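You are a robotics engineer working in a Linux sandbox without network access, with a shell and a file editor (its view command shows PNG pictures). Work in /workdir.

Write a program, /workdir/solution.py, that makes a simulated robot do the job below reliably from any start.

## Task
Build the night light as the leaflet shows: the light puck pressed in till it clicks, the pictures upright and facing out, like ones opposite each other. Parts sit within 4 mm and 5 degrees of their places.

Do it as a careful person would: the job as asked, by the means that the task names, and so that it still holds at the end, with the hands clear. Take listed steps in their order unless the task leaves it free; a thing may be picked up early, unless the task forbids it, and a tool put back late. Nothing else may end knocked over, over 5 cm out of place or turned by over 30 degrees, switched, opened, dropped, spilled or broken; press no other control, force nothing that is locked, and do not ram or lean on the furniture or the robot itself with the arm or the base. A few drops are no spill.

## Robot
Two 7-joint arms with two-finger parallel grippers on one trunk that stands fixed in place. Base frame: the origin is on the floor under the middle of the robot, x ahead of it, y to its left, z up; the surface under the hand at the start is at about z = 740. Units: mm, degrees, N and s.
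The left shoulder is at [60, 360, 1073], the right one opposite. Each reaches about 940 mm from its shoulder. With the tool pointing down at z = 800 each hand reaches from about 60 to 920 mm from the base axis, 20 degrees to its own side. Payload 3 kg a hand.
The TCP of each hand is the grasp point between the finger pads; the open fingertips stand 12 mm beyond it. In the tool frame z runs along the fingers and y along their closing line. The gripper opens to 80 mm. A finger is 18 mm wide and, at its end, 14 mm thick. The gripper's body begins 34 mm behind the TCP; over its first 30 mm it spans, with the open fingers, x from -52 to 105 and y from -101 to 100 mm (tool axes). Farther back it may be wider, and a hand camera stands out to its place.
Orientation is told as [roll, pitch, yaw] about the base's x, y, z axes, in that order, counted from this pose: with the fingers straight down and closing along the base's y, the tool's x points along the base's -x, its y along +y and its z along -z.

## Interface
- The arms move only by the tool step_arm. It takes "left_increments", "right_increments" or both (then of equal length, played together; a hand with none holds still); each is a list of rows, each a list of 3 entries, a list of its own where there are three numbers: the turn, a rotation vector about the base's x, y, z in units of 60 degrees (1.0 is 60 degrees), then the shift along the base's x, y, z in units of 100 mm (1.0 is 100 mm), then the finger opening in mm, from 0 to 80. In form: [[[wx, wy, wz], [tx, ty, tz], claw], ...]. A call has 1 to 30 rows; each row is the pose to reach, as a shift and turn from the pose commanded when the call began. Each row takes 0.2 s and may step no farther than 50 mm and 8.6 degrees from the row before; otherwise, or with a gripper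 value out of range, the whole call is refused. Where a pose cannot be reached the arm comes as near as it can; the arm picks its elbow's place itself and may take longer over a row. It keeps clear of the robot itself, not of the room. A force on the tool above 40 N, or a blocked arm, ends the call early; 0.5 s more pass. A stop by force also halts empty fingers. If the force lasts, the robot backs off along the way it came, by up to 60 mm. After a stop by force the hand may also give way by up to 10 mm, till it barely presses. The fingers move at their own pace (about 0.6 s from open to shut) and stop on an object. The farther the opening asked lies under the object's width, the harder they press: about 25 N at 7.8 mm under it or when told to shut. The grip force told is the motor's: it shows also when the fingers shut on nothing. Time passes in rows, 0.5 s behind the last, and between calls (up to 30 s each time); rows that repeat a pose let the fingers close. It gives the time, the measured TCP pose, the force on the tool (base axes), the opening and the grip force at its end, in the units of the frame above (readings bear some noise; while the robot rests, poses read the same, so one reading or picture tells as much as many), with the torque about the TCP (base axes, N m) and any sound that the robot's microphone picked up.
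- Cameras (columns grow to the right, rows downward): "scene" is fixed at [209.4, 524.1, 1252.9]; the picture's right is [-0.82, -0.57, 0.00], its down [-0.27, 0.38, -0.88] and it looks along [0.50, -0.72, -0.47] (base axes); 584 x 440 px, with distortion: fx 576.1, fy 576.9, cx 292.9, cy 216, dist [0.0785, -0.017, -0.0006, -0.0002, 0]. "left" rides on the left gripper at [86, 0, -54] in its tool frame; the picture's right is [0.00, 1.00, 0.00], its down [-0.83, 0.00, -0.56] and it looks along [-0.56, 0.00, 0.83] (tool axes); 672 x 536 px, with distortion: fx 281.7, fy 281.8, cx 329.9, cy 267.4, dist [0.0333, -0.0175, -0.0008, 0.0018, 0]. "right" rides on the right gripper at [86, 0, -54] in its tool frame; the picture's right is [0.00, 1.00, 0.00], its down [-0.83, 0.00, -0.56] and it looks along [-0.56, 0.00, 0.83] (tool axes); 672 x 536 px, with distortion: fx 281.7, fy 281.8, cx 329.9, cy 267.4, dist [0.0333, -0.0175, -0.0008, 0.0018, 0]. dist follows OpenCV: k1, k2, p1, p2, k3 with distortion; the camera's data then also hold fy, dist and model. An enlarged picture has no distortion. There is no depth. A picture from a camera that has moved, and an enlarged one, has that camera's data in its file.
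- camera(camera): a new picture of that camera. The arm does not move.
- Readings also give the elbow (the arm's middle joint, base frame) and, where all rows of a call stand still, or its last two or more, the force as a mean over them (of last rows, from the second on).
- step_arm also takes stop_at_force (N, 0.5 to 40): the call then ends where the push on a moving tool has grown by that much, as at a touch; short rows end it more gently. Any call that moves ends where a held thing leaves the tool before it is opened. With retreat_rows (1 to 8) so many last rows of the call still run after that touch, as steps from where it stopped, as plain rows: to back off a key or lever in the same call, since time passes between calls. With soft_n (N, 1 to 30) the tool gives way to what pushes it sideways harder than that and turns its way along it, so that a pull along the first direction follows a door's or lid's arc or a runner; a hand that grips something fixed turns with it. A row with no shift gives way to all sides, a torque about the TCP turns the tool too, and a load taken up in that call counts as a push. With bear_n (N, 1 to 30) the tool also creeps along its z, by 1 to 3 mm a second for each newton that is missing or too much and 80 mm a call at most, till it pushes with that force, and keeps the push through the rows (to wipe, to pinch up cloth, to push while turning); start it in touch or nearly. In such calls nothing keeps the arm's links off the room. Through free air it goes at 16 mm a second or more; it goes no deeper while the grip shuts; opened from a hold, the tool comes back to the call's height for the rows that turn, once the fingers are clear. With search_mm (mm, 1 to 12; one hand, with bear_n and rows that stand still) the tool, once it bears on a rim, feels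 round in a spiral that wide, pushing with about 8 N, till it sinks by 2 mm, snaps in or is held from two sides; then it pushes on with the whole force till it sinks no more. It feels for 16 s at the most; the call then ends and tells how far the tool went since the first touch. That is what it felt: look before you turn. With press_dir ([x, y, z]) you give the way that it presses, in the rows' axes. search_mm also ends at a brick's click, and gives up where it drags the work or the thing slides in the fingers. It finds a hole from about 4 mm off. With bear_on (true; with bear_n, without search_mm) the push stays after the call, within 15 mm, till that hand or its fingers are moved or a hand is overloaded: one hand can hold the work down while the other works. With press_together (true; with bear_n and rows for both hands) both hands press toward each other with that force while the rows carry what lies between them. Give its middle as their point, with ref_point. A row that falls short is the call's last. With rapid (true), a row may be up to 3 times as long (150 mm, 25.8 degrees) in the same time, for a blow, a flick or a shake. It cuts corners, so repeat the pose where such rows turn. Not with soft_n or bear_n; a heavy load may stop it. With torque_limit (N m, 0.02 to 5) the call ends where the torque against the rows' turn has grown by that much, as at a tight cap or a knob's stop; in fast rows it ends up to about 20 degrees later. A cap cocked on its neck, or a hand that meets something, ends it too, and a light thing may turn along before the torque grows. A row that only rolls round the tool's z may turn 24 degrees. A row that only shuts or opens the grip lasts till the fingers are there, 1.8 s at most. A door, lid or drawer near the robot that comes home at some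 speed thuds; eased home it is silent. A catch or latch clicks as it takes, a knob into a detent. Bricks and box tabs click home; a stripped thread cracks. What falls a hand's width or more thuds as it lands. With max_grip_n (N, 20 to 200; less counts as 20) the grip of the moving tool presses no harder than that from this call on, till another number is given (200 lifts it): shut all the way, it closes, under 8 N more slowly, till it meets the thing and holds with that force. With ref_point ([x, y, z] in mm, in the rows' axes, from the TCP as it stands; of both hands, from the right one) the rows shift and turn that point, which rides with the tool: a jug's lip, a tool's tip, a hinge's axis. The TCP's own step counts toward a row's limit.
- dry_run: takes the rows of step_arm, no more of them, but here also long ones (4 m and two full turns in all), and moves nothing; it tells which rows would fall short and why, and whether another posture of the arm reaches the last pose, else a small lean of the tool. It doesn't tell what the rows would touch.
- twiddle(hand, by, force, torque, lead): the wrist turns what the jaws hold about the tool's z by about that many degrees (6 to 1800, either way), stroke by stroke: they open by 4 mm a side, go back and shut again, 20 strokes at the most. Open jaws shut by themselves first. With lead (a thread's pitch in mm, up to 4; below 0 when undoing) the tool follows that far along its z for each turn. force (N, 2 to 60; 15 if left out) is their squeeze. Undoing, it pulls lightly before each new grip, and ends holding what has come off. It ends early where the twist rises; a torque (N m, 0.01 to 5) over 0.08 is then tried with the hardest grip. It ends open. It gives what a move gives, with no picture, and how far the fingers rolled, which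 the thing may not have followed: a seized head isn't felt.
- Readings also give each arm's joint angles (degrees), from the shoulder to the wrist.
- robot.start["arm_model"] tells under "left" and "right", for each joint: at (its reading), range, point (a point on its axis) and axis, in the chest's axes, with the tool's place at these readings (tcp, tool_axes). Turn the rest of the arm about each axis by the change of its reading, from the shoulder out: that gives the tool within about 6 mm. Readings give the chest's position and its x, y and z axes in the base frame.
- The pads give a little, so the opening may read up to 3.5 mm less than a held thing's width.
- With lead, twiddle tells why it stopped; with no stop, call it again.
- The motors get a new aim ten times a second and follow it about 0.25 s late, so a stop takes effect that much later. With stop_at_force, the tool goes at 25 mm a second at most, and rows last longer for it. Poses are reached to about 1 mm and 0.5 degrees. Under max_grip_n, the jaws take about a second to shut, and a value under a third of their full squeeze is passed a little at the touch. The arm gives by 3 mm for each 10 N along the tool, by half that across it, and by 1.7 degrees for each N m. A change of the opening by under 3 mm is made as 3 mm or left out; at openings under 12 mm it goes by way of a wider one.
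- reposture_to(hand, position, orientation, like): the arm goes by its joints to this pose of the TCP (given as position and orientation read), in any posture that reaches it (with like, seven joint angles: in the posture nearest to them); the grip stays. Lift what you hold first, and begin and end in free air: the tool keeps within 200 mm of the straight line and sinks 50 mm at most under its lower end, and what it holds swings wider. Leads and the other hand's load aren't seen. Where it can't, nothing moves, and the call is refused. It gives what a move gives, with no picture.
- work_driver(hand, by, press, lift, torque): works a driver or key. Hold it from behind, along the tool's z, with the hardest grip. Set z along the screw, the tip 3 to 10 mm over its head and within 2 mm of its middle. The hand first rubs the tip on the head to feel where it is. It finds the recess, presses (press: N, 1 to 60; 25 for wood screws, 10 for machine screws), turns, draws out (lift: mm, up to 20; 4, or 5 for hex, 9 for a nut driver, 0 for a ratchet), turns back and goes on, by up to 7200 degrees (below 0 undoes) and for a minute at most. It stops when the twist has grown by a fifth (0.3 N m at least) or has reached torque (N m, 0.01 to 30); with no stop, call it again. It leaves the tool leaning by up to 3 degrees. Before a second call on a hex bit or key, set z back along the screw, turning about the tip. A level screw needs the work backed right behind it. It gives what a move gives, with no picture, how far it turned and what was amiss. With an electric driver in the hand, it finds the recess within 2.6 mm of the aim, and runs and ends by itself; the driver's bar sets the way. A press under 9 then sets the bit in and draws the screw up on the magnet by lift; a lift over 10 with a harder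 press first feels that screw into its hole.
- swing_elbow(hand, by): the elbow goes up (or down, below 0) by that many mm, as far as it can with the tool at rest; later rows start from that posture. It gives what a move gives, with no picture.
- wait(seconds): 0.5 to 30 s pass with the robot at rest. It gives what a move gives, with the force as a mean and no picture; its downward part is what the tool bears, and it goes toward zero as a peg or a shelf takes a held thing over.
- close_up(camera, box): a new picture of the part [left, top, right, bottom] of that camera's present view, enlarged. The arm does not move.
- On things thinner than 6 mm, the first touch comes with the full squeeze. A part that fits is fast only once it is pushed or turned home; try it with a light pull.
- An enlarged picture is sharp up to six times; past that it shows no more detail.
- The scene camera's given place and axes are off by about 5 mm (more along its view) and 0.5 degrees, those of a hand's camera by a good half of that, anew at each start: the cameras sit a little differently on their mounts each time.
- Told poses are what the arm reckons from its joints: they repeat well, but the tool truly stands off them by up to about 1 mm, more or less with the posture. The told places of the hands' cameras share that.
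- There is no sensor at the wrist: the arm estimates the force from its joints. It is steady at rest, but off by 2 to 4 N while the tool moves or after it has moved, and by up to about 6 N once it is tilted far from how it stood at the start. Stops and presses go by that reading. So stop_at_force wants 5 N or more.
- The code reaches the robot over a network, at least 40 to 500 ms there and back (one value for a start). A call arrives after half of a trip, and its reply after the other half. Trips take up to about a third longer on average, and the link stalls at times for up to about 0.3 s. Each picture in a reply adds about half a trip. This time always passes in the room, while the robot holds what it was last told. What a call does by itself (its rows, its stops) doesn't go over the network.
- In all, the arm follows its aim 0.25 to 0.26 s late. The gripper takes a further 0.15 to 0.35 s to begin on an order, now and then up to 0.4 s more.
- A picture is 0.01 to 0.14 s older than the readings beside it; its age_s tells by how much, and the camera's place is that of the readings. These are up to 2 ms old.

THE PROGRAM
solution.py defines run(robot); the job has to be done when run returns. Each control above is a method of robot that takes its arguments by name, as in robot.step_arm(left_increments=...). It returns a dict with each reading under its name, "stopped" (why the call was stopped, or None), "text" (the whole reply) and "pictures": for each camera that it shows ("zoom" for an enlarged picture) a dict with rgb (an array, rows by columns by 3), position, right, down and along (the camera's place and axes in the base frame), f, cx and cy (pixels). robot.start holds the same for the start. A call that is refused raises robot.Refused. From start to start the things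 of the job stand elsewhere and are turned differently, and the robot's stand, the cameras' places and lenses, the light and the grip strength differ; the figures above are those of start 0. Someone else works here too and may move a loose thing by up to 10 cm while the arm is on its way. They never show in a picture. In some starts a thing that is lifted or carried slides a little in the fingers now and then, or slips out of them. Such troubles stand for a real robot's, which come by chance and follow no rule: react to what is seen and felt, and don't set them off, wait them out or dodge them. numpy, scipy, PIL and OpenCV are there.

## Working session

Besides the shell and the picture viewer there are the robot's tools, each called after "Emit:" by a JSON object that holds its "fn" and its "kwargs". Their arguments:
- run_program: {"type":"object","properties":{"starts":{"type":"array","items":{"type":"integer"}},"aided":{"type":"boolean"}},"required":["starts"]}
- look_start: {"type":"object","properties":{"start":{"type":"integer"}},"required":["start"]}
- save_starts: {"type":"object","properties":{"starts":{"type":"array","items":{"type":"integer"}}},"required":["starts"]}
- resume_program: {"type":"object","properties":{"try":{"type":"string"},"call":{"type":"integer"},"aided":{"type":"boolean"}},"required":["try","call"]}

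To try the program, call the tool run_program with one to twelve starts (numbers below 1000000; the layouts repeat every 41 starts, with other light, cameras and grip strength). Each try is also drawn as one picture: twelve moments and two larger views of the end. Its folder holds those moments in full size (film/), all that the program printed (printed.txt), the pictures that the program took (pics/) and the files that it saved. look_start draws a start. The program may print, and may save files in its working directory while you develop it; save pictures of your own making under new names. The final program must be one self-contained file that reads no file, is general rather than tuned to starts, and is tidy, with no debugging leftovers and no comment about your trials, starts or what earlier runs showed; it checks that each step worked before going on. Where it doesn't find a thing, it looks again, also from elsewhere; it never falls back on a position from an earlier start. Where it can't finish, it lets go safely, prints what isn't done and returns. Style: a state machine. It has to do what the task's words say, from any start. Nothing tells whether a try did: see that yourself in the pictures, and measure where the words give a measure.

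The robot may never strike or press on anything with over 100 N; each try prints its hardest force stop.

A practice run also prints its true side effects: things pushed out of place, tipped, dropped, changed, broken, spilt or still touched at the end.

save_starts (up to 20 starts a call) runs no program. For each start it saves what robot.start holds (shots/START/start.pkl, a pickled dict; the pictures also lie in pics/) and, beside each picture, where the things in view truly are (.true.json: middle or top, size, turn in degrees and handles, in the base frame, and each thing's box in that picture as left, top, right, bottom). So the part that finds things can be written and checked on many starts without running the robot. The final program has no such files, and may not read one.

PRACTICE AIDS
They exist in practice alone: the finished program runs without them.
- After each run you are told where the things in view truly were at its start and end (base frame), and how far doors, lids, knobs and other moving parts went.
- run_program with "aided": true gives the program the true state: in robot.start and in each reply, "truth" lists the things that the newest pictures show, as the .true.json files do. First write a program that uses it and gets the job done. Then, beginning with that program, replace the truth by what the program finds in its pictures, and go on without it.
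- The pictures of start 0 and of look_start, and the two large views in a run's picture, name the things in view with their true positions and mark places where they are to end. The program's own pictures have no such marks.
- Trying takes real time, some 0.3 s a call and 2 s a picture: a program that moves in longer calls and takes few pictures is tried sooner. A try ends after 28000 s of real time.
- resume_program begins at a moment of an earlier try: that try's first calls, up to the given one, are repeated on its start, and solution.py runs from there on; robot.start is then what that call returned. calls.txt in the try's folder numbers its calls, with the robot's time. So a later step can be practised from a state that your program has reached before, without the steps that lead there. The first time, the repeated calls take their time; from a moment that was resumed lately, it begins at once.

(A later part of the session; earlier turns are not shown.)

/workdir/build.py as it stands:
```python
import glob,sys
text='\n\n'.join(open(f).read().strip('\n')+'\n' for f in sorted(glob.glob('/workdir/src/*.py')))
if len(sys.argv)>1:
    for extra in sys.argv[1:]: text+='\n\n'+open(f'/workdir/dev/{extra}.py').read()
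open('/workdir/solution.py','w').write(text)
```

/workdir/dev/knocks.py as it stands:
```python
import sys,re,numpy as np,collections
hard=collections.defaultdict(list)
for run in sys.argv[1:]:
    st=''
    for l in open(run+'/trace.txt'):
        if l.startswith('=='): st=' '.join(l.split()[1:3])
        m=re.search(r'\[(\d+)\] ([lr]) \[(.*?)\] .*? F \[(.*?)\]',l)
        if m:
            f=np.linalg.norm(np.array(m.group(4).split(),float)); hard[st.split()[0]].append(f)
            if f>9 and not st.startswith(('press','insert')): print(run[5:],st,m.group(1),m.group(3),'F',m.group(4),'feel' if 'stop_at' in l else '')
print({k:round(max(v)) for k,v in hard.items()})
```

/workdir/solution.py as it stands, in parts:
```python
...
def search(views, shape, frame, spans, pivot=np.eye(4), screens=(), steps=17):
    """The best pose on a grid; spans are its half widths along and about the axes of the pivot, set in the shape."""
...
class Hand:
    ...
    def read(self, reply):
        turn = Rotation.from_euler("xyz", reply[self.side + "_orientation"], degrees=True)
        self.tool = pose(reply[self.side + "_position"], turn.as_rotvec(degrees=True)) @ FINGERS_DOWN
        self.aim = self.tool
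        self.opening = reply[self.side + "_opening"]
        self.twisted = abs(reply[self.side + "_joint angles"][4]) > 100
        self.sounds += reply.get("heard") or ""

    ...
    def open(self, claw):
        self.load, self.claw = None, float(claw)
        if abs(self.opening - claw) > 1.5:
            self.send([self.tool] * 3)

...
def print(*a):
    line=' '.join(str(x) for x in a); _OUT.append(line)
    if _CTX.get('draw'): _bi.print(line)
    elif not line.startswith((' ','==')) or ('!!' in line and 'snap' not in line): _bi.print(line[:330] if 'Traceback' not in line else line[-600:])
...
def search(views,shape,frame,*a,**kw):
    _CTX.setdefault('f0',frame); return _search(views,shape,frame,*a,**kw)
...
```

Emit:
{"fn": "run_program", "kwargs": {"starts": [105,4159,4163,4232,4224,1032,4119,4115], "aided": true}}

```text
start 105: the program ran to its end; ended at 539 s after 376 calls; force stops 0; side effects: none; picture: runs/049_start105/film.png
truly, at the start (base frame, mm): lamp base middle [689.0, -2.0, 750.0], turned -176.0 degrees; yellow diffuser middle [647.0, 201.0, 772.0], turned 9.0 degrees; lamp post middle [686.0, 246.0, 794.0], turned -90.0 degrees; lamp post middle [686.0, 202.0, 794.0], turned -90.0 degrees; lamp post middle [686.0, 158.0, 794.0], turned -90.0 degrees; lamp post middle [686.0, 114.0, 794.0], turned -90.0 degrees; whale panel middle [720.0, -241.0, 785.0], turned -101.0 degrees; jellyfish panel middle [675.0, -233.0, 785.0], turned -101.0 degrees; jellyfish panel middle [585.0, -215.0, 785.0], turned -101.0 degrees; whale panel middle [630.0, -224.0, 785.0], turned -101.0 degrees; lamp roof middle [630.0, -344.0, 768.0], turned -101.0 degrees; light puck middle [591.0, 220.0, 761.0], turned -90.0 degrees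; beige lamp tray middle [631.0, 180.0, 749.0], turned -90.0 degrees; green lamp tray middle [640.0, -293.0, 751.0], turned -101.0 degrees; night light leaflet middle [936.0, -27.0, 873.0], turned -82.0 degrees
truly, at the end (base frame, mm): lamp base middle [680.0, -13.0, 750.0], turned -163.0 degrees; lamp post middle [625.0, 17.0, 796.0], turned -73.0 degrees; lamp post middle [651.0, -68.0, 796.0], turned 17.0 degrees; lamp post middle [709.0, 42.0, 796.0], turned 16.0 degrees; lamp post middle [735.0, -42.0, 796.0], turned 16.0 degrees; whale panel middle [666.0, 30.0, 801.0], turned -163.0 degrees; jellyfish panel middle [638.0, -25.0, 801.0], turned -73.0 degrees; jellyfish panel middle [723.0, 0.0, 801.0], turned 107.0 degrees; whale panel middle [693.0, -55.0, 801.0], turned 16.0 degrees; lamp roof middle [680.0, -13.0, 863.0], turned -163.0 degrees; green lamp tray middle [636.0, -292.0, 751.0], turned -100.0 degrees; beige lamp tray middle [631.0, 180.0, 749.0], turned -90.0 degrees
The night light is built.

start 4159: the program ran to its end; ended at 618 s after 383 calls; force stops 0; side effects: none; picture: runs/049_start4159/film.png
truly, at the start (base frame, mm): lamp base middle [702.0, -125.0, 750.0], turned -88.0 degrees; yellow diffuser middle [582.0, 27.0, 772.0], turned -7.0 degrees; lamp post middle [676.0, 146.0, 794.0], turned -103.0 degrees; lamp post middle [666.0, 103.0, 794.0], turned -103.0 degrees; lamp post middle [656.0, 60.0, 794.0], turned -103.0 degrees; lamp post middle [646.0, 17.0, 794.0], turned -103.0 degrees; whale panel middle [713.0, -322.0, 785.0], turned -78.0 degrees; jellyfish panel middle [668.0, -331.0, 785.0], turned -78.0 degrees; jellyfish panel middle [578.0, -350.0, 785.0], turned -78.0 degrees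; whale panel middle [623.0, -340.0, 785.0], turned -78.0 degrees; lamp roof middle [670.0, -451.0, 768.0], turned -78.0 degrees; light puck middle [568.0, 123.0, 761.0], turned 6.0 degrees
truly, at the end (base frame, mm): lamp base middle [621.0, -98.0, 750.0], turned -91.0 degrees; yellow diffuser middle [620.0, -98.0, 800.0], turned -67.0 degrees; lamp post middle [577.0, -53.0, 796.0], turned -91.0 degrees; lamp post middle [576.0, -141.0, 796.0], turned -1.0 degrees; lamp post middle [665.0, -55.0, 796.0], turned -1.0 degrees; lamp post middle [664.0, -143.0, 796.0], turned -1.0 degrees; whale panel middle [621.0, -54.0, 801.0], turned 179.0 degrees; jellyfish panel middle [576.0, -98.0, 801.0], turned -90.0 degrees; whale panel middle [620.0, -142.0, 801.0], turned -1.0 degrees; lamp roof middle [621.0, -98.0, 862.0], turned -91.0 degrees; light puck middle [621.0, -98.0, 771.0], turned 6.0 degrees; green lamp tray middle [657.0, -401.0, 751.0], turned -78.0 degrees
The night light is built.

start 4163: the program ran to its end; ended at 546 s after 383 calls; force stops 0; side effects: none; picture: runs/049_start4163/film.png
truly, at the start (base frame, mm): lamp base middle [840.0, -89.0, 750.0], turned -127.0 degrees; yellow diffuser middle [704.0, 77.0, 772.0], turned 96.0 degrees; lamp post middle [788.0, 189.0, 794.0], turned -94.0 degrees; lamp post middle [785.0, 145.0, 794.0], turned -94.0 degrees; lamp post middle [781.0, 101.0, 794.0], turned -94.0 degrees; lamp post middle [778.0, 57.0, 794.0], turned -94.0 degrees; whale panel middle [802.0, -258.0, 785.0], turned -95.0 degrees; jellyfish panel middle [756.0, -253.0, 785.0], turned -95.0 degrees; jellyfish panel middle [665.0, -245.0, 785.0], turned -95.0 degrees; whale panel middle [711.0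, -249.0, 785.0], turned -95.0 degrees; lamp roof middle [722.0, -369.0, 768.0], turned -95.0 degrees; light puck middle [691.0, 170.0, 761.0], turned -94.0 degrees; beige lamp tray middle [728.0, 127.0, 749.0], turned -94.0 degrees; green lamp tray middle [727.0, -317.0, 751.0], turned -95.0 degrees
truly, at the end (base frame, mm): lamp base middle [650.0, -69.0, 750.0], turned -145.0 degrees; yellow diffuser middle [650.0, -69.0, 800.0], turned 87.0 degrees; lamp post middle [661.0, -7.0, 796.0], turned -145.0 degrees; lamp post middle [589.0, -57.0, 796.0], turned -55.0 degrees; lamp post middle [711.0, -80.0, 796.0], turned -56.0 degrees; lamp post middle [639.0, -130.0, 796.0], turned -55.0 degrees; whale panel middle [687.0, -44.0, 801.0], turned 125.0 degrees; jellyfish panel middle [625.0, -33.0, 801.0], turned -145.0 degrees; jellyfish panel middle [675.0, -105.0, 801.0], turned 34.0 degrees; whale panel middle [613.0, -94.0, 801.0], turned -55.0 degrees; lamp roof middle [650.0, -69.0, 862.0], turned -145.0 degrees; light puck middle [650.0, -69.0, 771.0], turned -104.0 degrees
The night light is built.

start 4232: the program ran to its end; ended at 503 s after 396 calls; force stops 0; side effects: none; picture: runs/049_start4232/film.png
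truly, at the start (base frame, mm): lamp base middle [730.0, -82.0, 750.0], turned -144.0 degrees; yellow diffuser middle [707.0, 80.0, 772.0], turned 48.0 degrees; lamp post middle [773.0, 189.0, 794.0], turned -88.0 degrees; lamp post middle [774.0, 145.0, 794.0], turned -88.0 degrees; lamp post middle [775.0, 101.0, 794.0], turned -88.0 degrees; lamp post middle [777.0, 57.0, 794.0], turned -88.0 degrees; whale panel middle [808.0, -265.0, 785.0], turned -76.0 degrees; jellyfish panel middle [763.0, -276.0, 785.0], turned -76.0 degrees; jellyfish panel middle [674.0, -298.0, 785.0], turned -76.0 degrees; whale panel middle [718.0, -287.0, 785.0], turned -76.0 degrees; lamp roof middle [769.0, -396.0, 768.0], turned -76.0 degrees; light puck middle [682.0, 169.0, 761.0], turned -149.0 degrees
truly, at the end (base frame, mm): lamp base middle [663.0, -76.0, 750.0], turned -127.0 degrees; yellow diffuser middle [662.0, -76.0, 800.0], turned 11.0 degrees; lamp post middle [601.0, -85.0, 796.0], turned -126.0 degrees; lamp post middle [671.0, -138.0, 796.0], turned -37.0 degrees; lamp post middle [654.0, -14.0, 796.0], turned -37.0 degrees; lamp post middle [724.0, -67.0, 796.0], turned -37.0 degrees; whale panel middle [627.0, -50.0, 801.0], turned -127.0 degrees; jellyfish panel middle [636.0, -111.0, 801.0], turned -37.0 degrees; jellyfish panel middle [690.0, -41.0, 801.0], turned 143.0 degrees; whale panel middle [698.0, -102.0, 801.0], turned 53.0 degrees; lamp roof middle [663.0, -76.0, 863.0], turned -127.0 degrees; light puck middle [663.0, -76.0, 771.0], turned -157.0 degrees
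truly, parts that move: brown mailer tuck flap turns from 90 (shut) to 0 (open) degrees: 0 at the start, 0 to 0 on the way, 0 at the end
The night light is built.

start 4224: the program ran to its end; ended at 628 s after 384 calls; force stops 0; side effects: none; picture: runs/049_start4224/film.png
truly, at the start (base frame, mm): lamp base middle [741.0, -25.0, 750.0], turned -140.0 degrees; yellow diffuser middle [678.0, 180.0, 772.0], turned 11.0 degrees; lamp post middle [780.0, 293.0, 794.0], turned -93.0 degrees; lamp post middle [778.0, 249.0, 794.0], turned -93.0 degrees; lamp post middle [776.0, 205.0, 794.0], turned -93.0 degrees; lamp post middle [774.0, 161.0, 794.0], turned -93.0 degrees; whale panel middle [826.0, -208.0, 785.0], turned -97.0 degrees; jellyfish panel middle [780.0, -202.0, 785.0], turned -97.0 degrees; jellyfish panel middle [689.0, -190.0, 785.0], turned -97.0 degrees; whale panel middle [734.0, -196.0, 785.0], turned -97.0 degrees; lamp roof middle [742.0, -316.0, 768.0], turned -97.0 degrees; light puck middle [684.0, 271.0, 761.0], turned -93.0 degrees; beige lamp tray middle [722.0, 230.0, 749.0], turned -93.0 degrees; green lamp tray middle [749.0, -264.0, 751.0], turned -97.0 degrees
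truly, at the end (base frame, mm): lamp base middle [692.0, -8.0, 750.0], turned -141.0 degrees; yellow diffuser middle [692.0, -8.0, 800.0], turned 6.0 degrees; lamp post middle [630.0, -2.0, 796.0], turned -141.0 degrees; lamp post middle [686.0, -70.0, 796.0], turned -51.0 degrees; lamp post middle [698.0, 54.0, 796.0], turned -50.0 degrees; lamp post middle [754.0, -14.0, 796.0], turned -51.0 degrees; whale panel middle [664.0, 26.0, 801.0], turned -141.0 degrees; jellyfish panel middle [658.0, -36.0, 801.0], turned -50.0 degrees; jellyfish panel middle [727.0, 20.0, 801.0], turned 129.0 degrees; whale panel middle [719.0, -42.0, 801.0], turned 39.0 degrees; lamp roof middle [692.0, -8.0, 862.0], turned -141.0 degrees; light puck middle [692.0, -8.0, 771.0], turned -98.0 degrees
The night light is built.

start 1032: the program ran to its end; ended at 543 s after 401 calls; force stops 0; side effects: none; picture: runs/049_start1032/film.png
truly, at the start (base frame, mm): lamp base middle [736.0, -30.0, 750.0], turned 47.0 degrees; yellow diffuser middle [698.0, 208.0, 772.0], turned 92.0 degrees; lamp post middle [736.0, 246.0, 794.0], turned -90.0 degrees; lamp post middle [736.0, 202.0, 794.0], turned -90.0 degrees; lamp post middle [736.0, 158.0, 794.0], turned -90.0 degrees; lamp post middle [736.0, 114.0, 794.0], turned -90.0 degrees; whale panel middle [771.0, -260.0, 785.0], turned -114.0 degrees; jellyfish panel middle [729.0, -241.0, 785.0], turned -114.0 degrees; jellyfish panel middle [645.0, -204.0, 785.0], turned -114.0 degrees; whale panel middle [687.0, -223.0, 785.0], turned -114.0 degrees; lamp roof middle [661.0, -340.0, 768.0], turned -114.0 degrees; light puck middle [621.0, 237.0, 761.0], turned 69.0 degrees; green lamp tray middle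 [682.0, -292.0, 751.0], turned -114.0 degrees
truly, at the end (base frame, mm): lamp base middle [677.0, -30.0, 750.0], turned 35.0 degrees; yellow diffuser middle [677.0, -30.0, 800.0], turned -112.0 degrees; lamp post middle [688.0, 31.0, 796.0], turned -144.0 degrees; lamp post middle [616.0, -19.0, 796.0], turned -55.0 degrees; lamp post middle [738.0, -41.0, 796.0], turned -56.0 degrees; lamp post middle [666.0, -91.0, 796.0], turned -55.0 degrees; whale panel middle [714.0, -5.0, 801.0], turned 125.0 degrees; jellyfish panel middle [652.0, 7.0, 801.0], turned -146.0 degrees; jellyfish panel middle [701.0, -66.0, 801.0], turned 34.0 degrees; whale panel middle [640.0, -55.0, 801.0], turned -55.0 degrees; lamp roof middle [677.0, -29.0, 863.0], turned -145.0 degrees; light puck middle [677.0, -30.0, 771.0], turned 55.0 degrees; green lamp tray middle [683.0, -293.0, 751.0], turned -113.0 degrees
GRASP: the roof is not where it was
The night light is built.

start 4119: the program ran to its end; ended at 535 s after 386 calls; force stops 0; side effects: none; picture: runs/049_start4119/film.png
truly, at the start (base frame, mm): lamp base middle [706.0, -153.0, 750.0], turned -85.0 degrees; yellow diffuser middle [596.0, 26.0, 772.0], turned -83.0 degrees; lamp post middle [676.0, 143.0, 794.0], turned -83.0 degrees; lamp post middle [682.0, 100.0, 794.0], turned -83.0 degrees; lamp post middle [688.0, 56.0, 794.0], turned -83.0 degrees; lamp post middle [693.0, 12.0, 794.0], turned -83.0 degrees; whale panel middle [704.0, -342.0, 785.0], turned -96.0 degrees; jellyfish panel middle [658.0, -338.0, 785.0], turned -96.0 degrees; jellyfish panel middle [567.0, -328.0, 785.0], turned -96.0 degrees; whale panel middle [612.0, -333.0, 785.0], turned -96.0 degrees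; lamp roof middle [623.0, -453.0, 768.0], turned -96.0 degrees; light puck middle [585.0, 106.0, 761.0], turned -83.0 degrees; green lamp tray middle [628.0, -401.0, 751.0], turned -96.0 degrees
truly, at the end (base frame, mm): lamp base middle [605.0, -112.0, 750.0], turned -87.0 degrees; yellow diffuser middle [605.0, -112.0, 800.0], turned -95.0 degrees; lamp post middle [559.0, -71.0, 796.0], turned -87.0 degrees; lamp post middle [564.0, -158.0, 796.0], turned 4.0 degrees; lamp post middle [647.0, -66.0, 796.0], turned 3.0 degrees; lamp post middle [652.0, -154.0, 796.0], turned 2.0 degrees; whale panel middle [603.0, -68.0, 801.0], turned -177.0 degrees; jellyfish panel middle [562.0, -115.0, 801.0], turned -87.0 degrees; jellyfish panel middle [649.0, -110.0, 801.0], turned 94.0 degrees; whale panel middle [609.0, -156.0, 801.0], turned 3.0 degrees; lamp roof middle [607.0, -113.0, 863.0], turned -87.0 degrees; light puck middle [605.0, -112.0, 771.0], turned -96.0 degrees; green lamp tray middle [627.0, -401.0, 751.0], turned -96.0 degrees
The night light is built.

start 4115: the program ran to its end; ended at 490 s after 384 calls; force stops 0; side effects: none; picture: runs/049_start4115/film.png
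truly, at the start (base frame, mm): lamp base middle [726.0, -32.0, 750.0], turned 142.0 degrees; yellow diffuser middle [612.0, 159.0, 772.0], turned -143.0 degrees; lamp post middle [686.0, 246.0, 794.0], turned -90.0 degrees; lamp post middle [686.0, 202.0, 794.0], turned -90.0 degrees; lamp post middle [686.0, 158.0, 794.0], turned -90.0 degrees; lamp post middle [686.0, 114.0, 794.0], turned -90.0 degrees; whale panel middle [702.0, -231.0, 785.0], turned -107.0 degrees; jellyfish panel middle [658.0, -217.0, 785.0], turned -107.0 degrees; jellyfish panel middle [570.0, -190.0, 785.0], turned -107.0 degrees; whale panel middle [614.0, -204.0, 785.0], turned -107.0 degrees; lamp roof middle [602.0, -323.0, 768.0], turned -107.0 degrees; light puck middle [591.0, 220.0, 761.0], turned -90.0 degrees; beige lamp tray middle [631.0, 180.0, 749.0], turned -90.0 degrees; green lamp tray middle [617.0, -274.0, 751.0], turned -107.0 degrees
truly, at the end (base frame, mm): lamp base middle [675.0, -26.0, 750.0], turned 125.0 degrees; yellow diffuser middle [676.0, -26.0, 800.0], turned -153.0 degrees; lamp post middle [686.0, 36.0, 796.0], turned -145.0 degrees; lamp post middle [614.0, -15.0, 796.0], turned -54.0 degrees; lamp post middle [737.0, -36.0, 796.0], turned -55.0 degrees; lamp post middle [665.0, -87.0, 796.0], turned -55.0 degrees; whale panel middle [711.0, 0.0, 801.0], turned 126.0 degrees; jellyfish panel middle [650.0, 10.0, 801.0], turned -145.0 degrees; jellyfish panel middle [701.0, -61.0, 801.0], turned 35.0 degrees; whale panel middle [640.0, -51.0, 801.0], turned -55.0 degrees; lamp roof middle [675.0, -25.0, 862.0], turned -145.0 degrees; light puck middle [675.0, -26.0, 771.0], turned -100.0 degrees; green lamp tray middle [617.0, -274.0, 751.0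], turned -107.0 degrees; beige lamp tray middle [631.0, 180.0, 749.0], turned -90.0 degrees
The night light is built.
```

```bash
cd /workdir && python3 dev/judge.py runs/049_start* | cut -c1-220 | grep -v 'leaflet\|spool\|coil\|hub\|parts tray\|lamp base'; python3 dev/knocks.py runs/049_start* | cut -c1-220; python3 build.py; awk 'length>120' solution.py; wc -l solution.py; python3 -m pyflakes solution.py 2>&1 | head; python3 - <<'EOF'
import re
t=open('/workdir/solution.py').read()
names=set(re.findall(r'def (\w+)',t))|set(re.findall(r'^([A-Z_]+) =',t,re.M))|set(re.findall(r'self\.(\w+) =',t))
print([n for n in names if len(re.findall(r'\b'+n+r'\b',t))<2])
print([l for l in t.splitlines() if re.search(r'\b(start \d|trial|debug|TODO|truth|pickle)\b',l)])
EOF
cp solution.py dev/solution_v7_clean.py; cp -r src src_v7
```

```text
## 049_start1032 OK (13 seen) ['57:snap'] calls 401 t 542.5 {'grasp': 12, 'locate': 12, 'make_room': 3, 'next_part': 13, 'survey': 2, 'withdraw': 1}
## 049_start105 OK (14 seen) ['58:snap'] calls 376 t 538.7 {'withdraw': 1}
      [299] green lamp tray [637, -292, 751] yaw -100 tilt 0
      [300] whale panel [716, -239, 785] yaw -100 tilt 0
## 049_start4115 OK (14 seen) ['55:snap'] calls 384 t 490.0 {'withdraw': 1}
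## 049_start4119 OK (13 seen) ['57:snap'] calls 386 t 534.7 {'withdraw': 1}
## 049_start4159 OK (13 seen) ['56:snap'] calls 383 t 618.2 {'withdraw': 1}
## 049_start4163 OK (12 seen) ['54:snap'] calls 383 t 545.6 {'withdraw': 1}
## 049_start4224 OK (12 seen) ['60:snap'] calls 384 t 628.0 {'withdraw': 1}
## 049_start4232 OK (12 seen) ['59:snap'] calls 396 t 503.1 {'align': 12, 'insert': 12, 'withdraw': 1}
{'survey': 3, 'make_room': 4, 'next_part': 5, 'locate': 4, 'grasp': 4, 'carry': 5, 'align': 4, 'insert': 11, 'press': 27, 'check': 4, 'withdraw': 3}
1611 solution.py
python3.13: No module named pyflakes
['give_up', 'grasp', 'align', 'insert', 'next_part', 'locate', 'survey', 'make_room', 'seek', 'check', 'press', 'withdraw', 'carry']
[]
```

Emit:
{"fn": "run_program", "kwargs": {"starts": [30,31,32,33,34,35,36,37,38,39,40]}}

```text
start 30: the program ran to its end; ended at 573 s after 370 calls; force stops 0; side effects: none; picture: runs/050_start30/film.png
truly, at the start (base frame, mm): lamp base middle [611.0, -74.0, 750.0], turned 142.0 degrees; yellow diffuser middle [581.0, 62.0, 772.0], turned 175.0 degrees; lamp post middle [681.0, 197.0, 794.0], turned -85.0 degrees; lamp post middle [685.0, 153.0, 794.0], turned -85.0 degrees; lamp post middle [689.0, 109.0, 794.0], turned -85.0 degrees; lamp post middle [693.0, 65.0, 794.0], turned -85.0 degrees; whale panel middle [713.0, -307.0, 785.0], turned -106.0 degrees; jellyfish panel middle [668.0, -295.0, 785.0], turned -106.0 degrees; jellyfish panel middle [580.0, -270.0, 785.0], turned -106.0 degrees; whale panel middle [624.0, -282.0, 785.0], turned -106.0 degrees; lamp roof middle [614.0, -402.0, 768.0], turned -106.0 degrees; light puck middle [589.0, 162.0, 761.0], turned -85.0 degrees; green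 lamp tray middle [628.0, -352.0, 751.0], turned -106.0 degrees
truly, at the end (base frame, mm): lamp base middle [610.0, -79.0, 750.0], turned 125.0 degrees; yellow diffuser middle [610.0, -78.0, 800.0], turned 165.0 degrees; lamp post middle [621.0, -17.0, 796.0], turned -145.0 degrees; lamp post middle [549.0, -67.0, 796.0], turned -55.0 degrees; lamp post middle [671.0, -90.0, 796.0], turned -55.0 degrees; lamp post middle [599.0, -140.0, 796.0], turned -56.0 degrees; whale panel middle [646.0, -54.0, 801.0], turned 125.0 degrees; jellyfish panel middle [585.0, -42.0, 801.0], turned -145.0 degrees; jellyfish panel middle [634.0, -115.0, 801.0], turned 35.0 degrees; whale panel middle [575.0, -104.0, 801.0], turned -55.0 degrees; lamp roof middle [610.0, -79.0, 863.0], turned -145.0 degrees; light puck middle [610.0, -79.0, 771.0], turned -96.0 degrees; green lamp tray middle [629.0, -352.0, 751.0], turned -106.0 degrees
The night light is built.

start 31: the program ran to its end; ended at 473 s after 370 calls; force stops 0; side effects: none; picture: runs/050_start31/film.png
truly, at the start (base frame, mm): lamp base middle [706.0, 32.0, 750.0], turned -116.0 degrees; yellow diffuser middle [599.0, 170.0, 772.0], turned -151.0 degrees; lamp post middle [690.0, 290.0, 794.0], turned -94.0 degrees; lamp post middle [687.0, 247.0, 794.0], turned -94.0 degrees; lamp post middle [683.0, 203.0, 794.0], turned -94.0 degrees; lamp post middle [680.0, 159.0, 794.0], turned -94.0 degrees; whale panel middle [700.0, -137.0, 785.0], turned -87.0 degrees; jellyfish panel middle [654.0, -139.0, 785.0], turned -87.0 degrees; jellyfish panel middle [562.0, -143.0, 785.0], turned -87.0 degrees; whale panel middle [608.0, -141.0, 785.0], turned -87.0 degrees; lamp roof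 middle [636.0, -258.0, 768.0], turned -87.0 degrees; light puck middle [570.0, 285.0, 761.0], turned -23.0 degrees; green lamp tray middle [634.0, -206.0, 751.0], turned -87.0 degrees; beige lamp tray middle [630.0, 228.0, 749.0], turned -94.0 degrees
truly, at the end (base frame, mm): lamp base middle [695.0, 22.0, 750.0], turned -139.0 degrees; yellow diffuser middle [695.0, 22.0, 800.0], turned -154.0 degrees; lamp post middle [699.0, 84.0, 796.0], turned -138.0 degrees; lamp post middle [633.0, 26.0, 796.0], turned -48.0 degrees; lamp post middle [757.0, 18.0, 796.0], turned -49.0 degrees; lamp post middle [691.0, -40.0, 796.0], turned -49.0 degrees; whale panel middle [729.0, 51.0, 801.0], turned 131.0 degrees; jellyfish panel middle [666.0, 55.0, 801.0], turned -139.0 degrees; jellyfish panel middle [724.0, -11.0, 801.0], turned 41.0 degrees; whale panel middle [663.0, -7.0, 801.0], turned -49.0 degrees; lamp roof middle [695.0, 22.0, 862.0], turned -139.0 degrees; light puck middle [695.0, 22.0, 771.0], turned -26.0 degrees; beige lamp tray middle [630.0, 228.0, 749.0], turned -94.0 degrees; green lamp tray middle [633.0, -206.0, 751.0], turned -87.0 degrees
The night light is built.

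start 32: the program ran to its end; ended at 461 s after 369 calls; force stops 0; side effects: none; picture: runs/050_start32/film.png
truly, at the start (base frame, mm): lamp base middle [631.0, -134.0, 750.0], turned 99.0 degrees; yellow diffuser middle [574.0, 67.0, 772.0], turned 100.0 degrees; lamp post middle [676.0, 144.0, 794.0], turned -88.0 degrees; lamp post middle [677.0, 100.0, 794.0], turned -88.0 degrees; lamp post middle [679.0, 56.0, 794.0], turned -88.0 degrees; lamp post middle [681.0, 12.0, 794.0], turned -88.0 degrees; whale panel middle [715.0, -291.0, 785.0], turned -86.0 degrees; jellyfish panel middle [669.0, -295.0, 785.0], turned -86.0 degrees; jellyfish panel middle [577.0, -301.0, 785.0], turned -86.0 degrees; whale panel middle [623.0, -298.0, 785.0], turned -86.0 degrees; lamp roof middle [655.0, -414.0, 768.0], turned -86.0 degrees; light puck middle [563.0, 123.0, 761.0], turned -30.0 degrees; green lamp tray middle [651.0, -362.0, 751.0], turned -86.0 degrees; beige lamp tray middle [623.0, 76.0, 749.0], turned -88.0 degrees
truly, at the end (base frame, mm): lamp base middle [602.0, -117.0, 750.0], turned 99.0 degrees; yellow diffuser middle [603.0, -117.0, 800.0], turned 94.0 degrees; lamp post middle [552.0, -80.0, 796.0], turned -81.0 degrees; lamp post middle [566.0, -168.0, 796.0], turned 9.0 degrees; lamp post middle [639.0, -67.0, 796.0], turned 8.0 degrees; lamp post middle [653.0, -154.0, 796.0], turned 9.0 degrees; whale panel middle [596.0, -74.0, 801.0], turned -171.0 degrees; jellyfish panel middle [558.0, -124.0, 801.0], turned -81.0 degrees; jellyfish panel middle [645.0, -111.0, 801.0], turned 99.0 degrees; whale panel middle [610.0, -160.0, 801.0], turned 8.0 degrees; lamp roof middle [603.0, -118.0, 862.0], turned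 -81.0 degrees; light puck middle [602.0, -117.0, 771.0], turned -34.0 degrees; green lamp tray middle [649.0, -362.0, 751.0], turned -85.0 degrees
The night light is built.

start 33: the program ran to its end; ended at 526 s after 407 calls; force stops 0; side effects: none; picture: runs/050_start33/film.png
truly, at the start (base frame, mm): lamp base middle [819.0, -48.0, 750.0], turned 17.0 degrees; yellow diffuser middle [784.0, 117.0, 772.0], turned -101.0 degrees; lamp post middle [843.0, 240.0, 794.0], turned -97.0 degrees; lamp post middle [838.0, 196.0, 794.0], turned -97.0 degrees; lamp post middle [832.0, 153.0, 794.0], turned -97.0 degrees; lamp post middle [827.0, 109.0, 794.0], turned -97.0 degrees; whale panel middle [862.0, -286.0, 785.0], turned -119.0 degrees; jellyfish panel middle [822.0, -263.0, 785.0], turned -119.0 degrees; jellyfish panel middle [742.0, -218.0, 785.0], turned -119.0 degrees; whale panel middle [782.0, -241.0, 785.0], turned -119.0 degrees; lamp roof middle [744.0, -355.0, 768.0], turned -119.0 degrees; light puck middle [754.0, 204.0, 761.0], turned 137.0 degrees; green lamp tray middle [770.0, -309.0, 751.0], turned -119.0 degrees; beige lamp tray middle [780.0, 181.0, 749.0], turned -97.0 degrees
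truly, at the end (base frame, mm): lamp base middle [717.0, -23.0, 750.0], turned 16.0 degrees; yellow diffuser middle [717.0, -22.0, 800.0], turned 95.0 degrees; lamp post middle [663.0, 7.0, 796.0], turned -72.0 degrees; lamp post middle [688.0, -77.0, 796.0], turned 17.0 degrees; lamp post middle [747.0, 32.0, 796.0], turned 16.0 degrees; lamp post middle [772.0, -52.0, 796.0], turned 16.0 degrees; whale panel middle [705.0, 20.0, 801.0], turned -164.0 degrees; jellyfish panel middle [675.0, -34.0, 801.0], turned -74.0 degrees; jellyfish panel middle [760.0, -10.0, 801.0], turned 107.0 degrees; whale panel middle [730.0, -64.0, 801.0], turned 16.0 degrees; lamp roof middle [717.0, -22.0, 862.0], turned -164.0 degrees; light puck middle [717.0, -23.0, 771.0], turned 134.0 degrees
CARRY: the left hand was stopped on its way
CARRY: the left hand was stopped on its way
The night light is built.

start 34: the program ran to its end; ended at 600 s after 394 calls; force stops 0; side effects: none; picture: runs/050_start34/film.png
truly, at the start (base frame, mm): lamp base middle [704.0, -187.0, 750.0], turned -166.0 degrees; yellow diffuser middle [614.0, 29.0, 772.0], turned 159.0 degrees; lamp post middle [742.0, 142.0, 794.0], turned -94.0 degrees; lamp post middle [739.0, 98.0, 794.0], turned -94.0 degrees; lamp post middle [736.0, 55.0, 794.0], turned -94.0 degrees; lamp post middle [733.0, 11.0, 794.0], turned -94.0 degrees; whale panel middle [765.0, -341.0, 785.0], turned -83.0 degrees; jellyfish panel middle [720.0, -347.0, 785.0], turned -83.0 degrees; jellyfish panel middle [628.0, -359.0, 785.0], turned -83.0 degrees; whale panel middle [674.0, -353.0, 785.0], turned -83.0 degrees; lamp roof middle [712.0, -467.0, 768.0], turned -83.0 degrees; light puck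 middle [629.0, 122.0, 761.0], turned -117.0 degrees; beige lamp tray middle [683.0, 80.0, 749.0], turned -94.0 degrees; green lamp tray middle [705.0, -416.0, 751.0], turned -83.0 degrees; night light leaflet middle [975.0, -87.0, 873.0], turned -78.0 degrees
truly, at the end (base frame, mm): lamp base middle [604.0, -121.0, 750.0], turned -167.0 degrees; yellow diffuser middle [604.0, -121.0, 800.0], turned 157.0 degrees; lamp post middle [551.0, -88.0, 796.0], turned -77.0 degrees; lamp post middle [572.0, -174.0, 796.0], turned 14.0 degrees; lamp post middle [637.0, -68.0, 796.0], turned 13.0 degrees; lamp post middle [657.0, -153.0, 796.0], turned 13.0 degrees; whale panel middle [594.0, -78.0, 801.0], turned -167.0 degrees; jellyfish panel middle [561.0, -131.0, 801.0], turned -76.0 degrees; jellyfish panel middle [647.0, -111.0, 801.0], turned 104.0 degrees; whale panel middle [615.0, -163.0, 801.0], turned 13.0 degrees; lamp roof middle [605.0, -121.0, 863.0], turned -77.0 degrees; light puck middle [604.0, -121.0, 771.0], turned -120.0 degrees; green lamp tray middle [705.0, -416.0, 751.0], turned -83.0 degrees
The night light is built.

start 35: the program ran to its end; ended at 477 s after 381 calls; force stops 0; side effects: none; picture: runs/050_start35/film.png
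truly, at the start (base frame, mm): lamp base middle [798.0, -58.0, 750.0], turned -103.0 degrees; yellow diffuser middle [666.0, 103.0, 772.0], turned -136.0 degrees; lamp post middle [786.0, 246.0, 794.0], turned -90.0 degrees; lamp post middle [786.0, 202.0, 794.0], turned -90.0 degrees; lamp post middle [786.0, 158.0, 794.0], turned -90.0 degrees; lamp post middle [786.0, 114.0, 794.0], turned -90.0 degrees; whale panel middle [808.0, -201.0, 785.0], turned -87.0 degrees; jellyfish panel middle [763.0, -203.0, 785.0], turned -87.0 degrees; jellyfish panel middle [671.0, -208.0, 785.0], turned -87.0 degrees; whale panel middle [717.0, -206.0, 785.0], turned -87.0 degrees; lamp roof middle [746.0, -322.0, 768.0], turned -87.0 degrees; light puck middle [691.0, 220.0, 761.0], turned -90.0 degrees; green lamp tray middle [743.0, -270.0, 751.0], turned -87.0 degrees; beige lamp tray middle [731.0, 180.0, 749.0], turned -90.0 degrees
truly, at the end (base frame, mm): lamp base middle [689.0, -10.0, 750.0], turned -101.0 degrees; yellow diffuser middle [689.0, -10.0, 800.0], turned -147.0 degrees; lamp post middle [654.0, 42.0, 796.0], turned -101.0 degrees; lamp post middle [638.0, -45.0, 796.0], turned -11.0 degrees; lamp post middle [741.0, 25.0, 796.0], turned -11.0 degrees; lamp post middle [724.0, -61.0, 796.0], turned -13.0 degrees; whale panel middle [698.0, 33.0, 801.0], turned 169.0 degrees; jellyfish panel middle [645.0, -2.0, 801.0], turned -101.0 degrees; jellyfish panel middle [732.0, -18.0, 801.0], turned 79.0 degrees; whale panel middle [681.0, -53.0, 801.0], turned -11.0 degrees; lamp roof middle [689.0, -10.0, 863.0], turned -101.0 degrees; light puck middle [689.0, -10.0, 771.0], turned -101.0 degrees
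The night light is built.

start 36: the program ran to its end; ended at 512 s after 373 calls; force stops 0; side effects: none; picture: runs/050_start36/film.png
truly, at the start (base frame, mm): lamp base middle [775.0, 8.0, 750.0], turned -40.0 degrees; yellow diffuser middle [672.0, 205.0, 772.0], turned 2.0 degrees; lamp post middle [786.0, 296.0, 794.0], turned -90.0 degrees; lamp post middle [786.0, 252.0, 794.0], turned -90.0 degrees; lamp post middle [786.0, 208.0, 794.0], turned -90.0 degrees; lamp post middle [786.0, 164.0, 794.0], turned -90.0 degrees; whale panel middle [811.0, -185.0, 785.0], turned -81.0 degrees; jellyfish panel middle [765.0, -193.0, 785.0], turned -81.0 degrees; jellyfish panel middle [674.0, -208.0, 785.0], turned -81.0 degrees; whale panel middle [720.0, -201.0, 785.0], turned -81.0 degrees; lamp roof middle [762.0, -313.0, 768.0], turned -81.0 degrees; light puck middle [680.0, 266.0, 761.0], turned -135.0 degrees; green lamp tray middle [753.0, -262.0, 751.0], turned -81.0 degrees; beige lamp tray middle [731.0, 230.0, 749.0], turned -90.0 degrees
truly, at the end (base frame, mm): lamp base middle [708.0, 4.0, 750.0], turned -35.0 degrees; yellow diffuser middle [708.0, 4.0, 800.0], turned -4.0 degrees; lamp post middle [697.0, 66.0, 796.0], turned -124.0 degrees; lamp post middle [647.0, -7.0, 796.0], turned -35.0 degrees; lamp post middle [770.0, 15.0, 796.0], turned -35.0 degrees; lamp post middle [719.0, -57.0, 796.0], turned -36.0 degrees; whale panel middle [735.0, 40.0, 801.0], turned 145.0 degrees; jellyfish panel middle [673.0, 29.0, 801.0], turned -125.0 degrees; jellyfish panel middle [744.0, -21.0, 801.0], turned 55.0 degrees; whale panel middle [683.0, -32.0, 801.0], turned -35.0 degrees; lamp roof middle [709.0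, 3.0, 863.0], turned -125.0 degrees; light puck middle [708.0, 4.0, 771.0], turned -140.0 degrees
The night light is built.

start 37: the program ran to its end; ended at 541 s after 366 calls; force stops 0; side effects: none; picture: runs/050_start37/film.png
truly, at the start (base frame, mm): lamp base middle [608.0, -66.0, 750.0], turned -61.0 degrees; yellow diffuser middle [624.0, 56.0, 772.0], turned -118.0 degrees; lamp post middle [686.0, 196.0, 794.0], turned -90.0 degrees; lamp post middle [686.0, 152.0, 794.0], turned -90.0 degrees; lamp post middle [686.0, 108.0, 794.0], turned -90.0 degrees; lamp post middle [686.0, 64.0, 794.0], turned -90.0 degrees; whale panel middle [705.0, -294.0, 785.0], turned -92.0 degrees; jellyfish panel middle [659.0, -292.0, 785.0], turned -92.0 degrees; jellyfish panel middle [567.0, -288.0, 785.0], turned -92.0 degrees; whale panel middle [613.0, -290.0, 785.0], turned -92.0 degrees; lamp roof middle [632.0, -409.0, 768.0], turned -92.0 degrees; light puck middle [584.0, 120.0, 761.0], turned -166.0 degrees; beige lamp tray middle [631.0, 130.0, 749.0], turned -90.0 degrees; green lamp tray middle [634.0, -357.0, 751.0], turned -92.0 degrees
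truly, at the end (base frame, mm): lamp base middle [609.0, -67.0, 750.0], turned -61.0 degrees; yellow diffuser middle [609.0, -67.0, 800.0], turned 173.0 degrees; lamp post middle [549.0, -50.0, 796.0], turned -151.0 degrees; lamp post middle [591.0, -127.0, 796.0], turned -62.0 degrees; lamp post middle [626.0, -7.0, 796.0], turned -61.0 degrees; lamp post middle [669.0, -85.0, 796.0], turned -61.0 degrees; whale panel middle [588.0, -29.0, 801.0], turned -152.0 degrees; jellyfish panel middle [570.0, -88.0, 801.0], turned -60.0 degrees; jellyfish panel middle [648.0, -46.0, 801.0], turned 119.0 degrees; whale panel middle [631.0, -106.0, 801.0], turned 28.0 degrees; lamp roof middle [609.0, -67.0, 863.0], turned -151.0 degrees; light puck middle [609.0, -67.0, 771.0], turned -167.0 degrees; green lamp tray middle [632.0, -357.0, 751.0], turned -92.0 degrees
The night light is built.

start 38: the program ran to its end; ended at 603 s after 386 calls; force stops 0; side effects: none; picture: runs/050_start38/film.png
truly, at the start (base frame, mm): lamp base middle [751.0, -60.0, 750.0], turned 92.0 degrees; yellow diffuser middle [672.0, 120.0, 772.0], turned 171.0 degrees; lamp post middle [736.0, 196.0, 794.0], turned -90.0 degrees; lamp post middle [736.0, 152.0, 794.0], turned -90.0 degrees; lamp post middle [736.0, 108.0, 794.0], turned -90.0 degrees; lamp post middle [736.0, 64.0, 794.0], turned -90.0 degrees; whale panel middle [773.0, -247.0, 785.0], turned -90.0 degrees; jellyfish panel middle [727.0, -247.0, 785.0], turned -90.0 degrees; jellyfish panel middle [635.0, -248.0, 785.0], turned -90.0 degrees; whale panel middle [681.0, -248.0, 785.0], turned -90.0 degrees; lamp roof middle [704.0, -365.0, 768.0], turned -90.0 degrees; light puck middle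 [641.0, 170.0, 761.0], turned -90.0 degrees; green lamp tray middle [704.0, -313.0, 751.0], turned -90.0 degrees; beige lamp tray middle [681.0, 130.0, 749.0], turned -90.0 degrees
truly, at the end (base frame, mm): lamp base middle [663.0, -44.0, 750.0], turned 91.0 degrees; yellow diffuser middle [663.0, -43.0, 800.0], turned 173.0 degrees; lamp post middle [618.0, 0.0, 796.0], turned -89.0 degrees; lamp post middle [620.0, -88.0, 796.0], turned 1.0 degrees; lamp post middle [707.0, 1.0, 796.0], turned 1.0 degrees; lamp post middle [708.0, -87.0, 796.0], turned 0.0 degrees; whale panel middle [662.0, 1.0, 801.0], turned -179.0 degrees; jellyfish panel middle [619.0, -44.0, 801.0], turned -89.0 degrees; jellyfish panel middle [707.0, -42.0, 801.0], turned 91.0 degrees; whale panel middle [665.0, -87.0, 801.0], turned 1.0 degrees; lamp roof middle [663.0, -44.0, 862.0], turned -89.0 degrees; light puck middle [663.0, -44.0, 771.0], turned -89.0 degrees; green lamp tray middle [702.0, -314.0, 751.0], turned -90.0 degrees
The night light is built.

start 39: the program ran to its end; ended at 506 s after 361 calls; force stops 0; side effects: none; picture: runs/050_start39/film.png
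truly, at the start (base frame, mm): lamp base middle [650.0, 43.0, 750.0], turned 38.0 degrees; yellow diffuser middle [649.0, 263.0, 772.0], turned -131.0 degrees; lamp post middle [736.0, 346.0, 794.0], turned -90.0 degrees; lamp post middle [736.0, 302.0, 794.0], turned -90.0 degrees; lamp post middle [736.0, 258.0, 794.0], turned -90.0 degrees; lamp post middle [736.0, 214.0, 794.0], turned -90.0 degrees; whale panel middle [771.0, -132.0, 785.0], turned -97.0 degrees; jellyfish panel middle [726.0, -126.0, 785.0], turned -97.0 degrees; jellyfish panel middle [634.0, -115.0, 785.0], turned -97.0 degrees; whale panel middle [680.0, -121.0, 785.0], turned -97.0 degrees; lamp roof middle [689.0, -240.0, 768.0], turned -97.0 degrees; light puck middle [641.0, 320.0, 761.0], turned -90.0 degrees; beige lamp tray middle [681.0, 280.0, 749.0], turned -90.0 degrees; green lamp tray middle [695.0, -189.0, 751.0], turned -97.0 degrees
truly, at the end (base frame, mm): lamp base middle [651.0, 42.0, 750.0], turned 38.0 degrees; yellow diffuser middle [652.0, 42.0, 800.0], turned -138.0 degrees; lamp post middle [590.0, 50.0, 796.0], turned -142.0 degrees; lamp post middle [644.0, -19.0, 796.0], turned -52.0 degrees; lamp post middle [659.0, 104.0, 796.0], turned -52.0 degrees; lamp post middle [713.0, 35.0, 796.0], turned -53.0 degrees; whale panel middle [624.0, 77.0, 801.0], turned -142.0 degrees; jellyfish panel middle [617.0, 15.0, 801.0], turned -51.0 degrees; jellyfish panel middle [686.0, 70.0, 801.0], turned 128.0 degrees; whale panel middle [678.0, 8.0, 801.0], turned 38.0 degrees; lamp roof middle [652.0, 42.0, 862.0], turned -142.0 degrees; light puck middle [651.0, 42.0, 771.0], turned -96.0 degrees; beige lamp tray middle [681.0, 280.0, 749.0], turned -90.0 degrees
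The night light is built.

start 40: the program ran to its end; ended at 557 s after 393 calls; force stops 0; side effects: none; picture: runs/050_start40/film.png
truly, at the start (base frame, mm): lamp base middle [773.0, -71.0, 750.0], turned 84.0 degrees; yellow diffuser middle [690.0, 95.0, 772.0], turned -42.0 degrees; lamp post middle [736.0, 196.0, 794.0], turned -90.0 degrees; lamp post middle [736.0, 152.0, 794.0], turned -90.0 degrees; lamp post middle [736.0, 108.0, 794.0], turned -90.0 degrees; lamp post middle [736.0, 64.0, 794.0], turned -90.0 degrees; whale panel middle [751.0, -249.0, 785.0], turned -75.0 degrees; jellyfish panel middle [707.0, -262.0, 785.0], turned -75.0 degrees; jellyfish panel middle [618.0, -286.0, 785.0], turned -75.0 degrees; whale panel middle [662.0, -274.0, 785.0], turned -75.0 degrees; lamp roof middle [716.0, -382.0, 768.0], turned -75.0 degrees; light puck middle [641.0, 170.0, 761.0], turned -90.0 degrees; beige lamp tray middle [681.0, 130.0, 749.0], turned -90.0 degrees; green lamp tray middle [702.0, -331.0, 751.0], turned -75.0 degrees; night light leaflet middle [979.0, 22.0, 873.0], turned -96.0 degrees
truly, at the end (base frame, mm): lamp base middle [654.0, -64.0, 750.0], turned 87.0 degrees; yellow diffuser middle [655.0, -64.0, 800.0], turned -60.0 degrees; lamp post middle [613.0, -18.0, 796.0], turned -92.0 degrees; lamp post middle [608.0, -106.0, 796.0], turned -2.0 degrees; lamp post middle [700.0, -22.0, 796.0], turned -3.0 degrees; lamp post middle [696.0, -110.0, 796.0], turned -3.0 degrees; whale panel middle [656.0, -19.0, 801.0], turned 177.0 degrees; jellyfish panel middle [611.0, -62.0, 801.0], turned -93.0 degrees; jellyfish panel middle [698.0, -66.0, 801.0], turned 88.0 degrees; whale panel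 middle [652.0, -108.0, 801.0], turned -3.0 degrees; lamp roof middle [655.0, -64.0, 863.0], turned -3.0 degrees; light puck middle [654.0, -64.0, 771.0], turned -92.0 degrees; green lamp tray middle [701.0, -332.0, 751.0], turned -74.0 degrees
The night light is built.
```

```bash
cd /workdir && cat > /tmp/end.py <<'EOF'
import numpy as np
# base(x,y,yaw) diffuser(x,y,z) 4 posts(x,y,z,yaw) W J J W panels(x,y,z,yaw) roof puck
D={
30:"610 -79 125|610 -78 800|621 -17 796 -145|549 -67 796 -55|671 -90 796 -55|599 -140 796 -56|646 -54 801 125|585 -42 801 -145|634 -115 801 35|575 -104 801 -55|610 -79 863 -145|610 -79 771",
31:"695 22 -139|695 22 800|699 84 796 -138|633 26 796 -48|757 18 796 -49|691 -40 796 -49|729 51 801 131|666 55 801 -139|724 -11 801 41|663 -7 801 -49|695 22 862 -139|695 22 771",
32:"602 -117 99|603 -117 800|552 -80 796 -81|566 -168 796 9|639 -67 796 8|653 -154 796 9|596 -74 801 -171|558 -124 801 -81|645 -111 801 99|610 -160 801 8|603 -118 862 -81|602 -117 771",
33:"717 -23 16|717 -22 800|663 7 796 -72|688 -77 796 17|747 32 796 16|772 -52 796 16|705 20 801 -164|675 -34 801 -74|760 -10 801 107|730 -64 801 16|717 -22 862 -164|717 -23 771",
34:"604 -121 -167|604 -121 800|551 -88 796 -77|572 -174 796 14|637 -68 796 13|657 -153 796 13|594 -78 801 -167|561 -131 801 -76|647 -111 801 104|615 -163 801 13|605 -121 863 -77|604 -121 771",
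35:"689 -10 -101|689 -10 800|654 42 796 -101|638 -45 796 -11|741 25 796 -11|724 -61 796 -13|698 33 801 169|645 -2 801 -101|732 -18 801 79|681 -53 801 -11|689 -10 863 -101|689 -10 771",
36:"708 4 -35|708 4 800|697 66 796 -124|647 -7 796 -35|770 15 796 -35|719 -57 796 -36|735 40 801 145|673 29 801 -125|744 -21 801 55|683 -32 801 -35|709 3 863 -125|708 4 771",
37:"609 -67 -61|609 -67 800|549 -50 796 -151|591 -127 796 -62|626 -7 796 -61|669 -85 796 -61|588 -29 801 -152|570 -88 801 -60|648 -46 801 119|631 -106 801 28|609 -67 863 -151|609 -67 771",
38:"663 -44 91|663 -43 800|618 0 796 -89|620 -88 796 1|707 1 796 1|708 -87 796 0|662 1 801 -179|619 -44 801 -89|707 -42 801 91|665 -87 801 1|663 -44 862 -89|663 -44 771",
39:"651 42 38|652 42 800|590 50 796 -142|644 -19 796 -52|659 104 796 -52|713 35 796 -53|624 77 801 -142|617 15 801 -51|686 70 801 128|678 8 801 38|652 42 862 -142|651 42 771",
40:"654 -64 87|655 -64 800|613 -18 796 -92|608 -106 796 -2|700 -22 796 -3|696 -110 796 -3|656 -19 801 177|611 -62 801 -93|698 -66 801 88|652 -108 801 -3|655 -64 863 -3|654 -64 771"}
for s,t in D.items():
    r=[np.array(x.split(),float) for x in t.split('|')]; b=r[0]; a=np.radians(b[2]); R=np.array([[np.cos(a),np.sin(a)],[-np.sin(a),np.cos(a)]])
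    P=[R@(x[:2]-b[:2]) for x in r]; off=[np.linalg.norm(P[i]) for i in (1,10,11)]+[np.linalg.norm(abs(P[i])-44) for i in range(2,6)]+[np.linalg.norm(np.sort(abs(P[i]))-(0,44)) for i in range(6,10)]
    ang=[abs((x[3]-b[2]+45)%90-45) for x in r[2:11]]
    out=all(abs((x[3]-np.degrees(np.arctan2(*(x[:2]-b[:2])[::-1]))-90+180)%360-180)<6 for x in r[6:10])
    opp=np.linalg.norm(P[6]+P[9])<4 and np.linalg.norm(P[7]+P[8])<4
    print(s,'worst off %.1f mm'%max(off),'worst turn',max(ang),'face out',out,'opposite',opp)
EOF
python3 /tmp/end.py; python3 -c "
import cv2,numpy as np
ims=[]
for s in range(30,41):
    im=cv2.imread('runs/050_start%d/film.png'%s); import glob
    f=sorted(glob.glob('runs/050_start%d/film/*'%s))[-1]
    im=cv2.resize(cv2.imread(f),(438,330)); cv2.putText(im,str(s),(5,322),0,0.8,(0,255,255),2); ims.append(im)
ims.append(np.zeros_like(ims[0]))
cv2.imwrite('/tmp/m.png',np.vstack([np.hstack(ims[i:i+4]) for i in (0,4,8)]))
"; ls runs/050_start33/film | tail -4
```

```text
30 worst off 1.2 mm worst turn 1.0 face out True opposite True
31 worst off 1.2 mm worst turn 1.0 face out True opposite True
32 worst off 1.4 mm worst turn 1.0 face out True opposite True
33 worst off 1.6 mm worst turn 2.0 face out True opposite True
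34 worst off 1.4 mm worst turn 1.0 face out True opposite True
35 worst off 0.9 mm worst turn 2.0 face out True opposite True
36 worst off 1.8 mm worst turn 1.0 face out True opposite True
37 worst off 0.9 mm worst turn 1.0 face out True opposite True
38 worst off 1.6 mm worst turn 1.0 face out True opposite True
39 worst off 1.0 mm worst turn 1.0 face out True opposite True
40 worst off 1.1 mm worst turn 1.0 face out True opposite True
08_280s.png
09_350s.png
10_437s.png
11_526s.png
```

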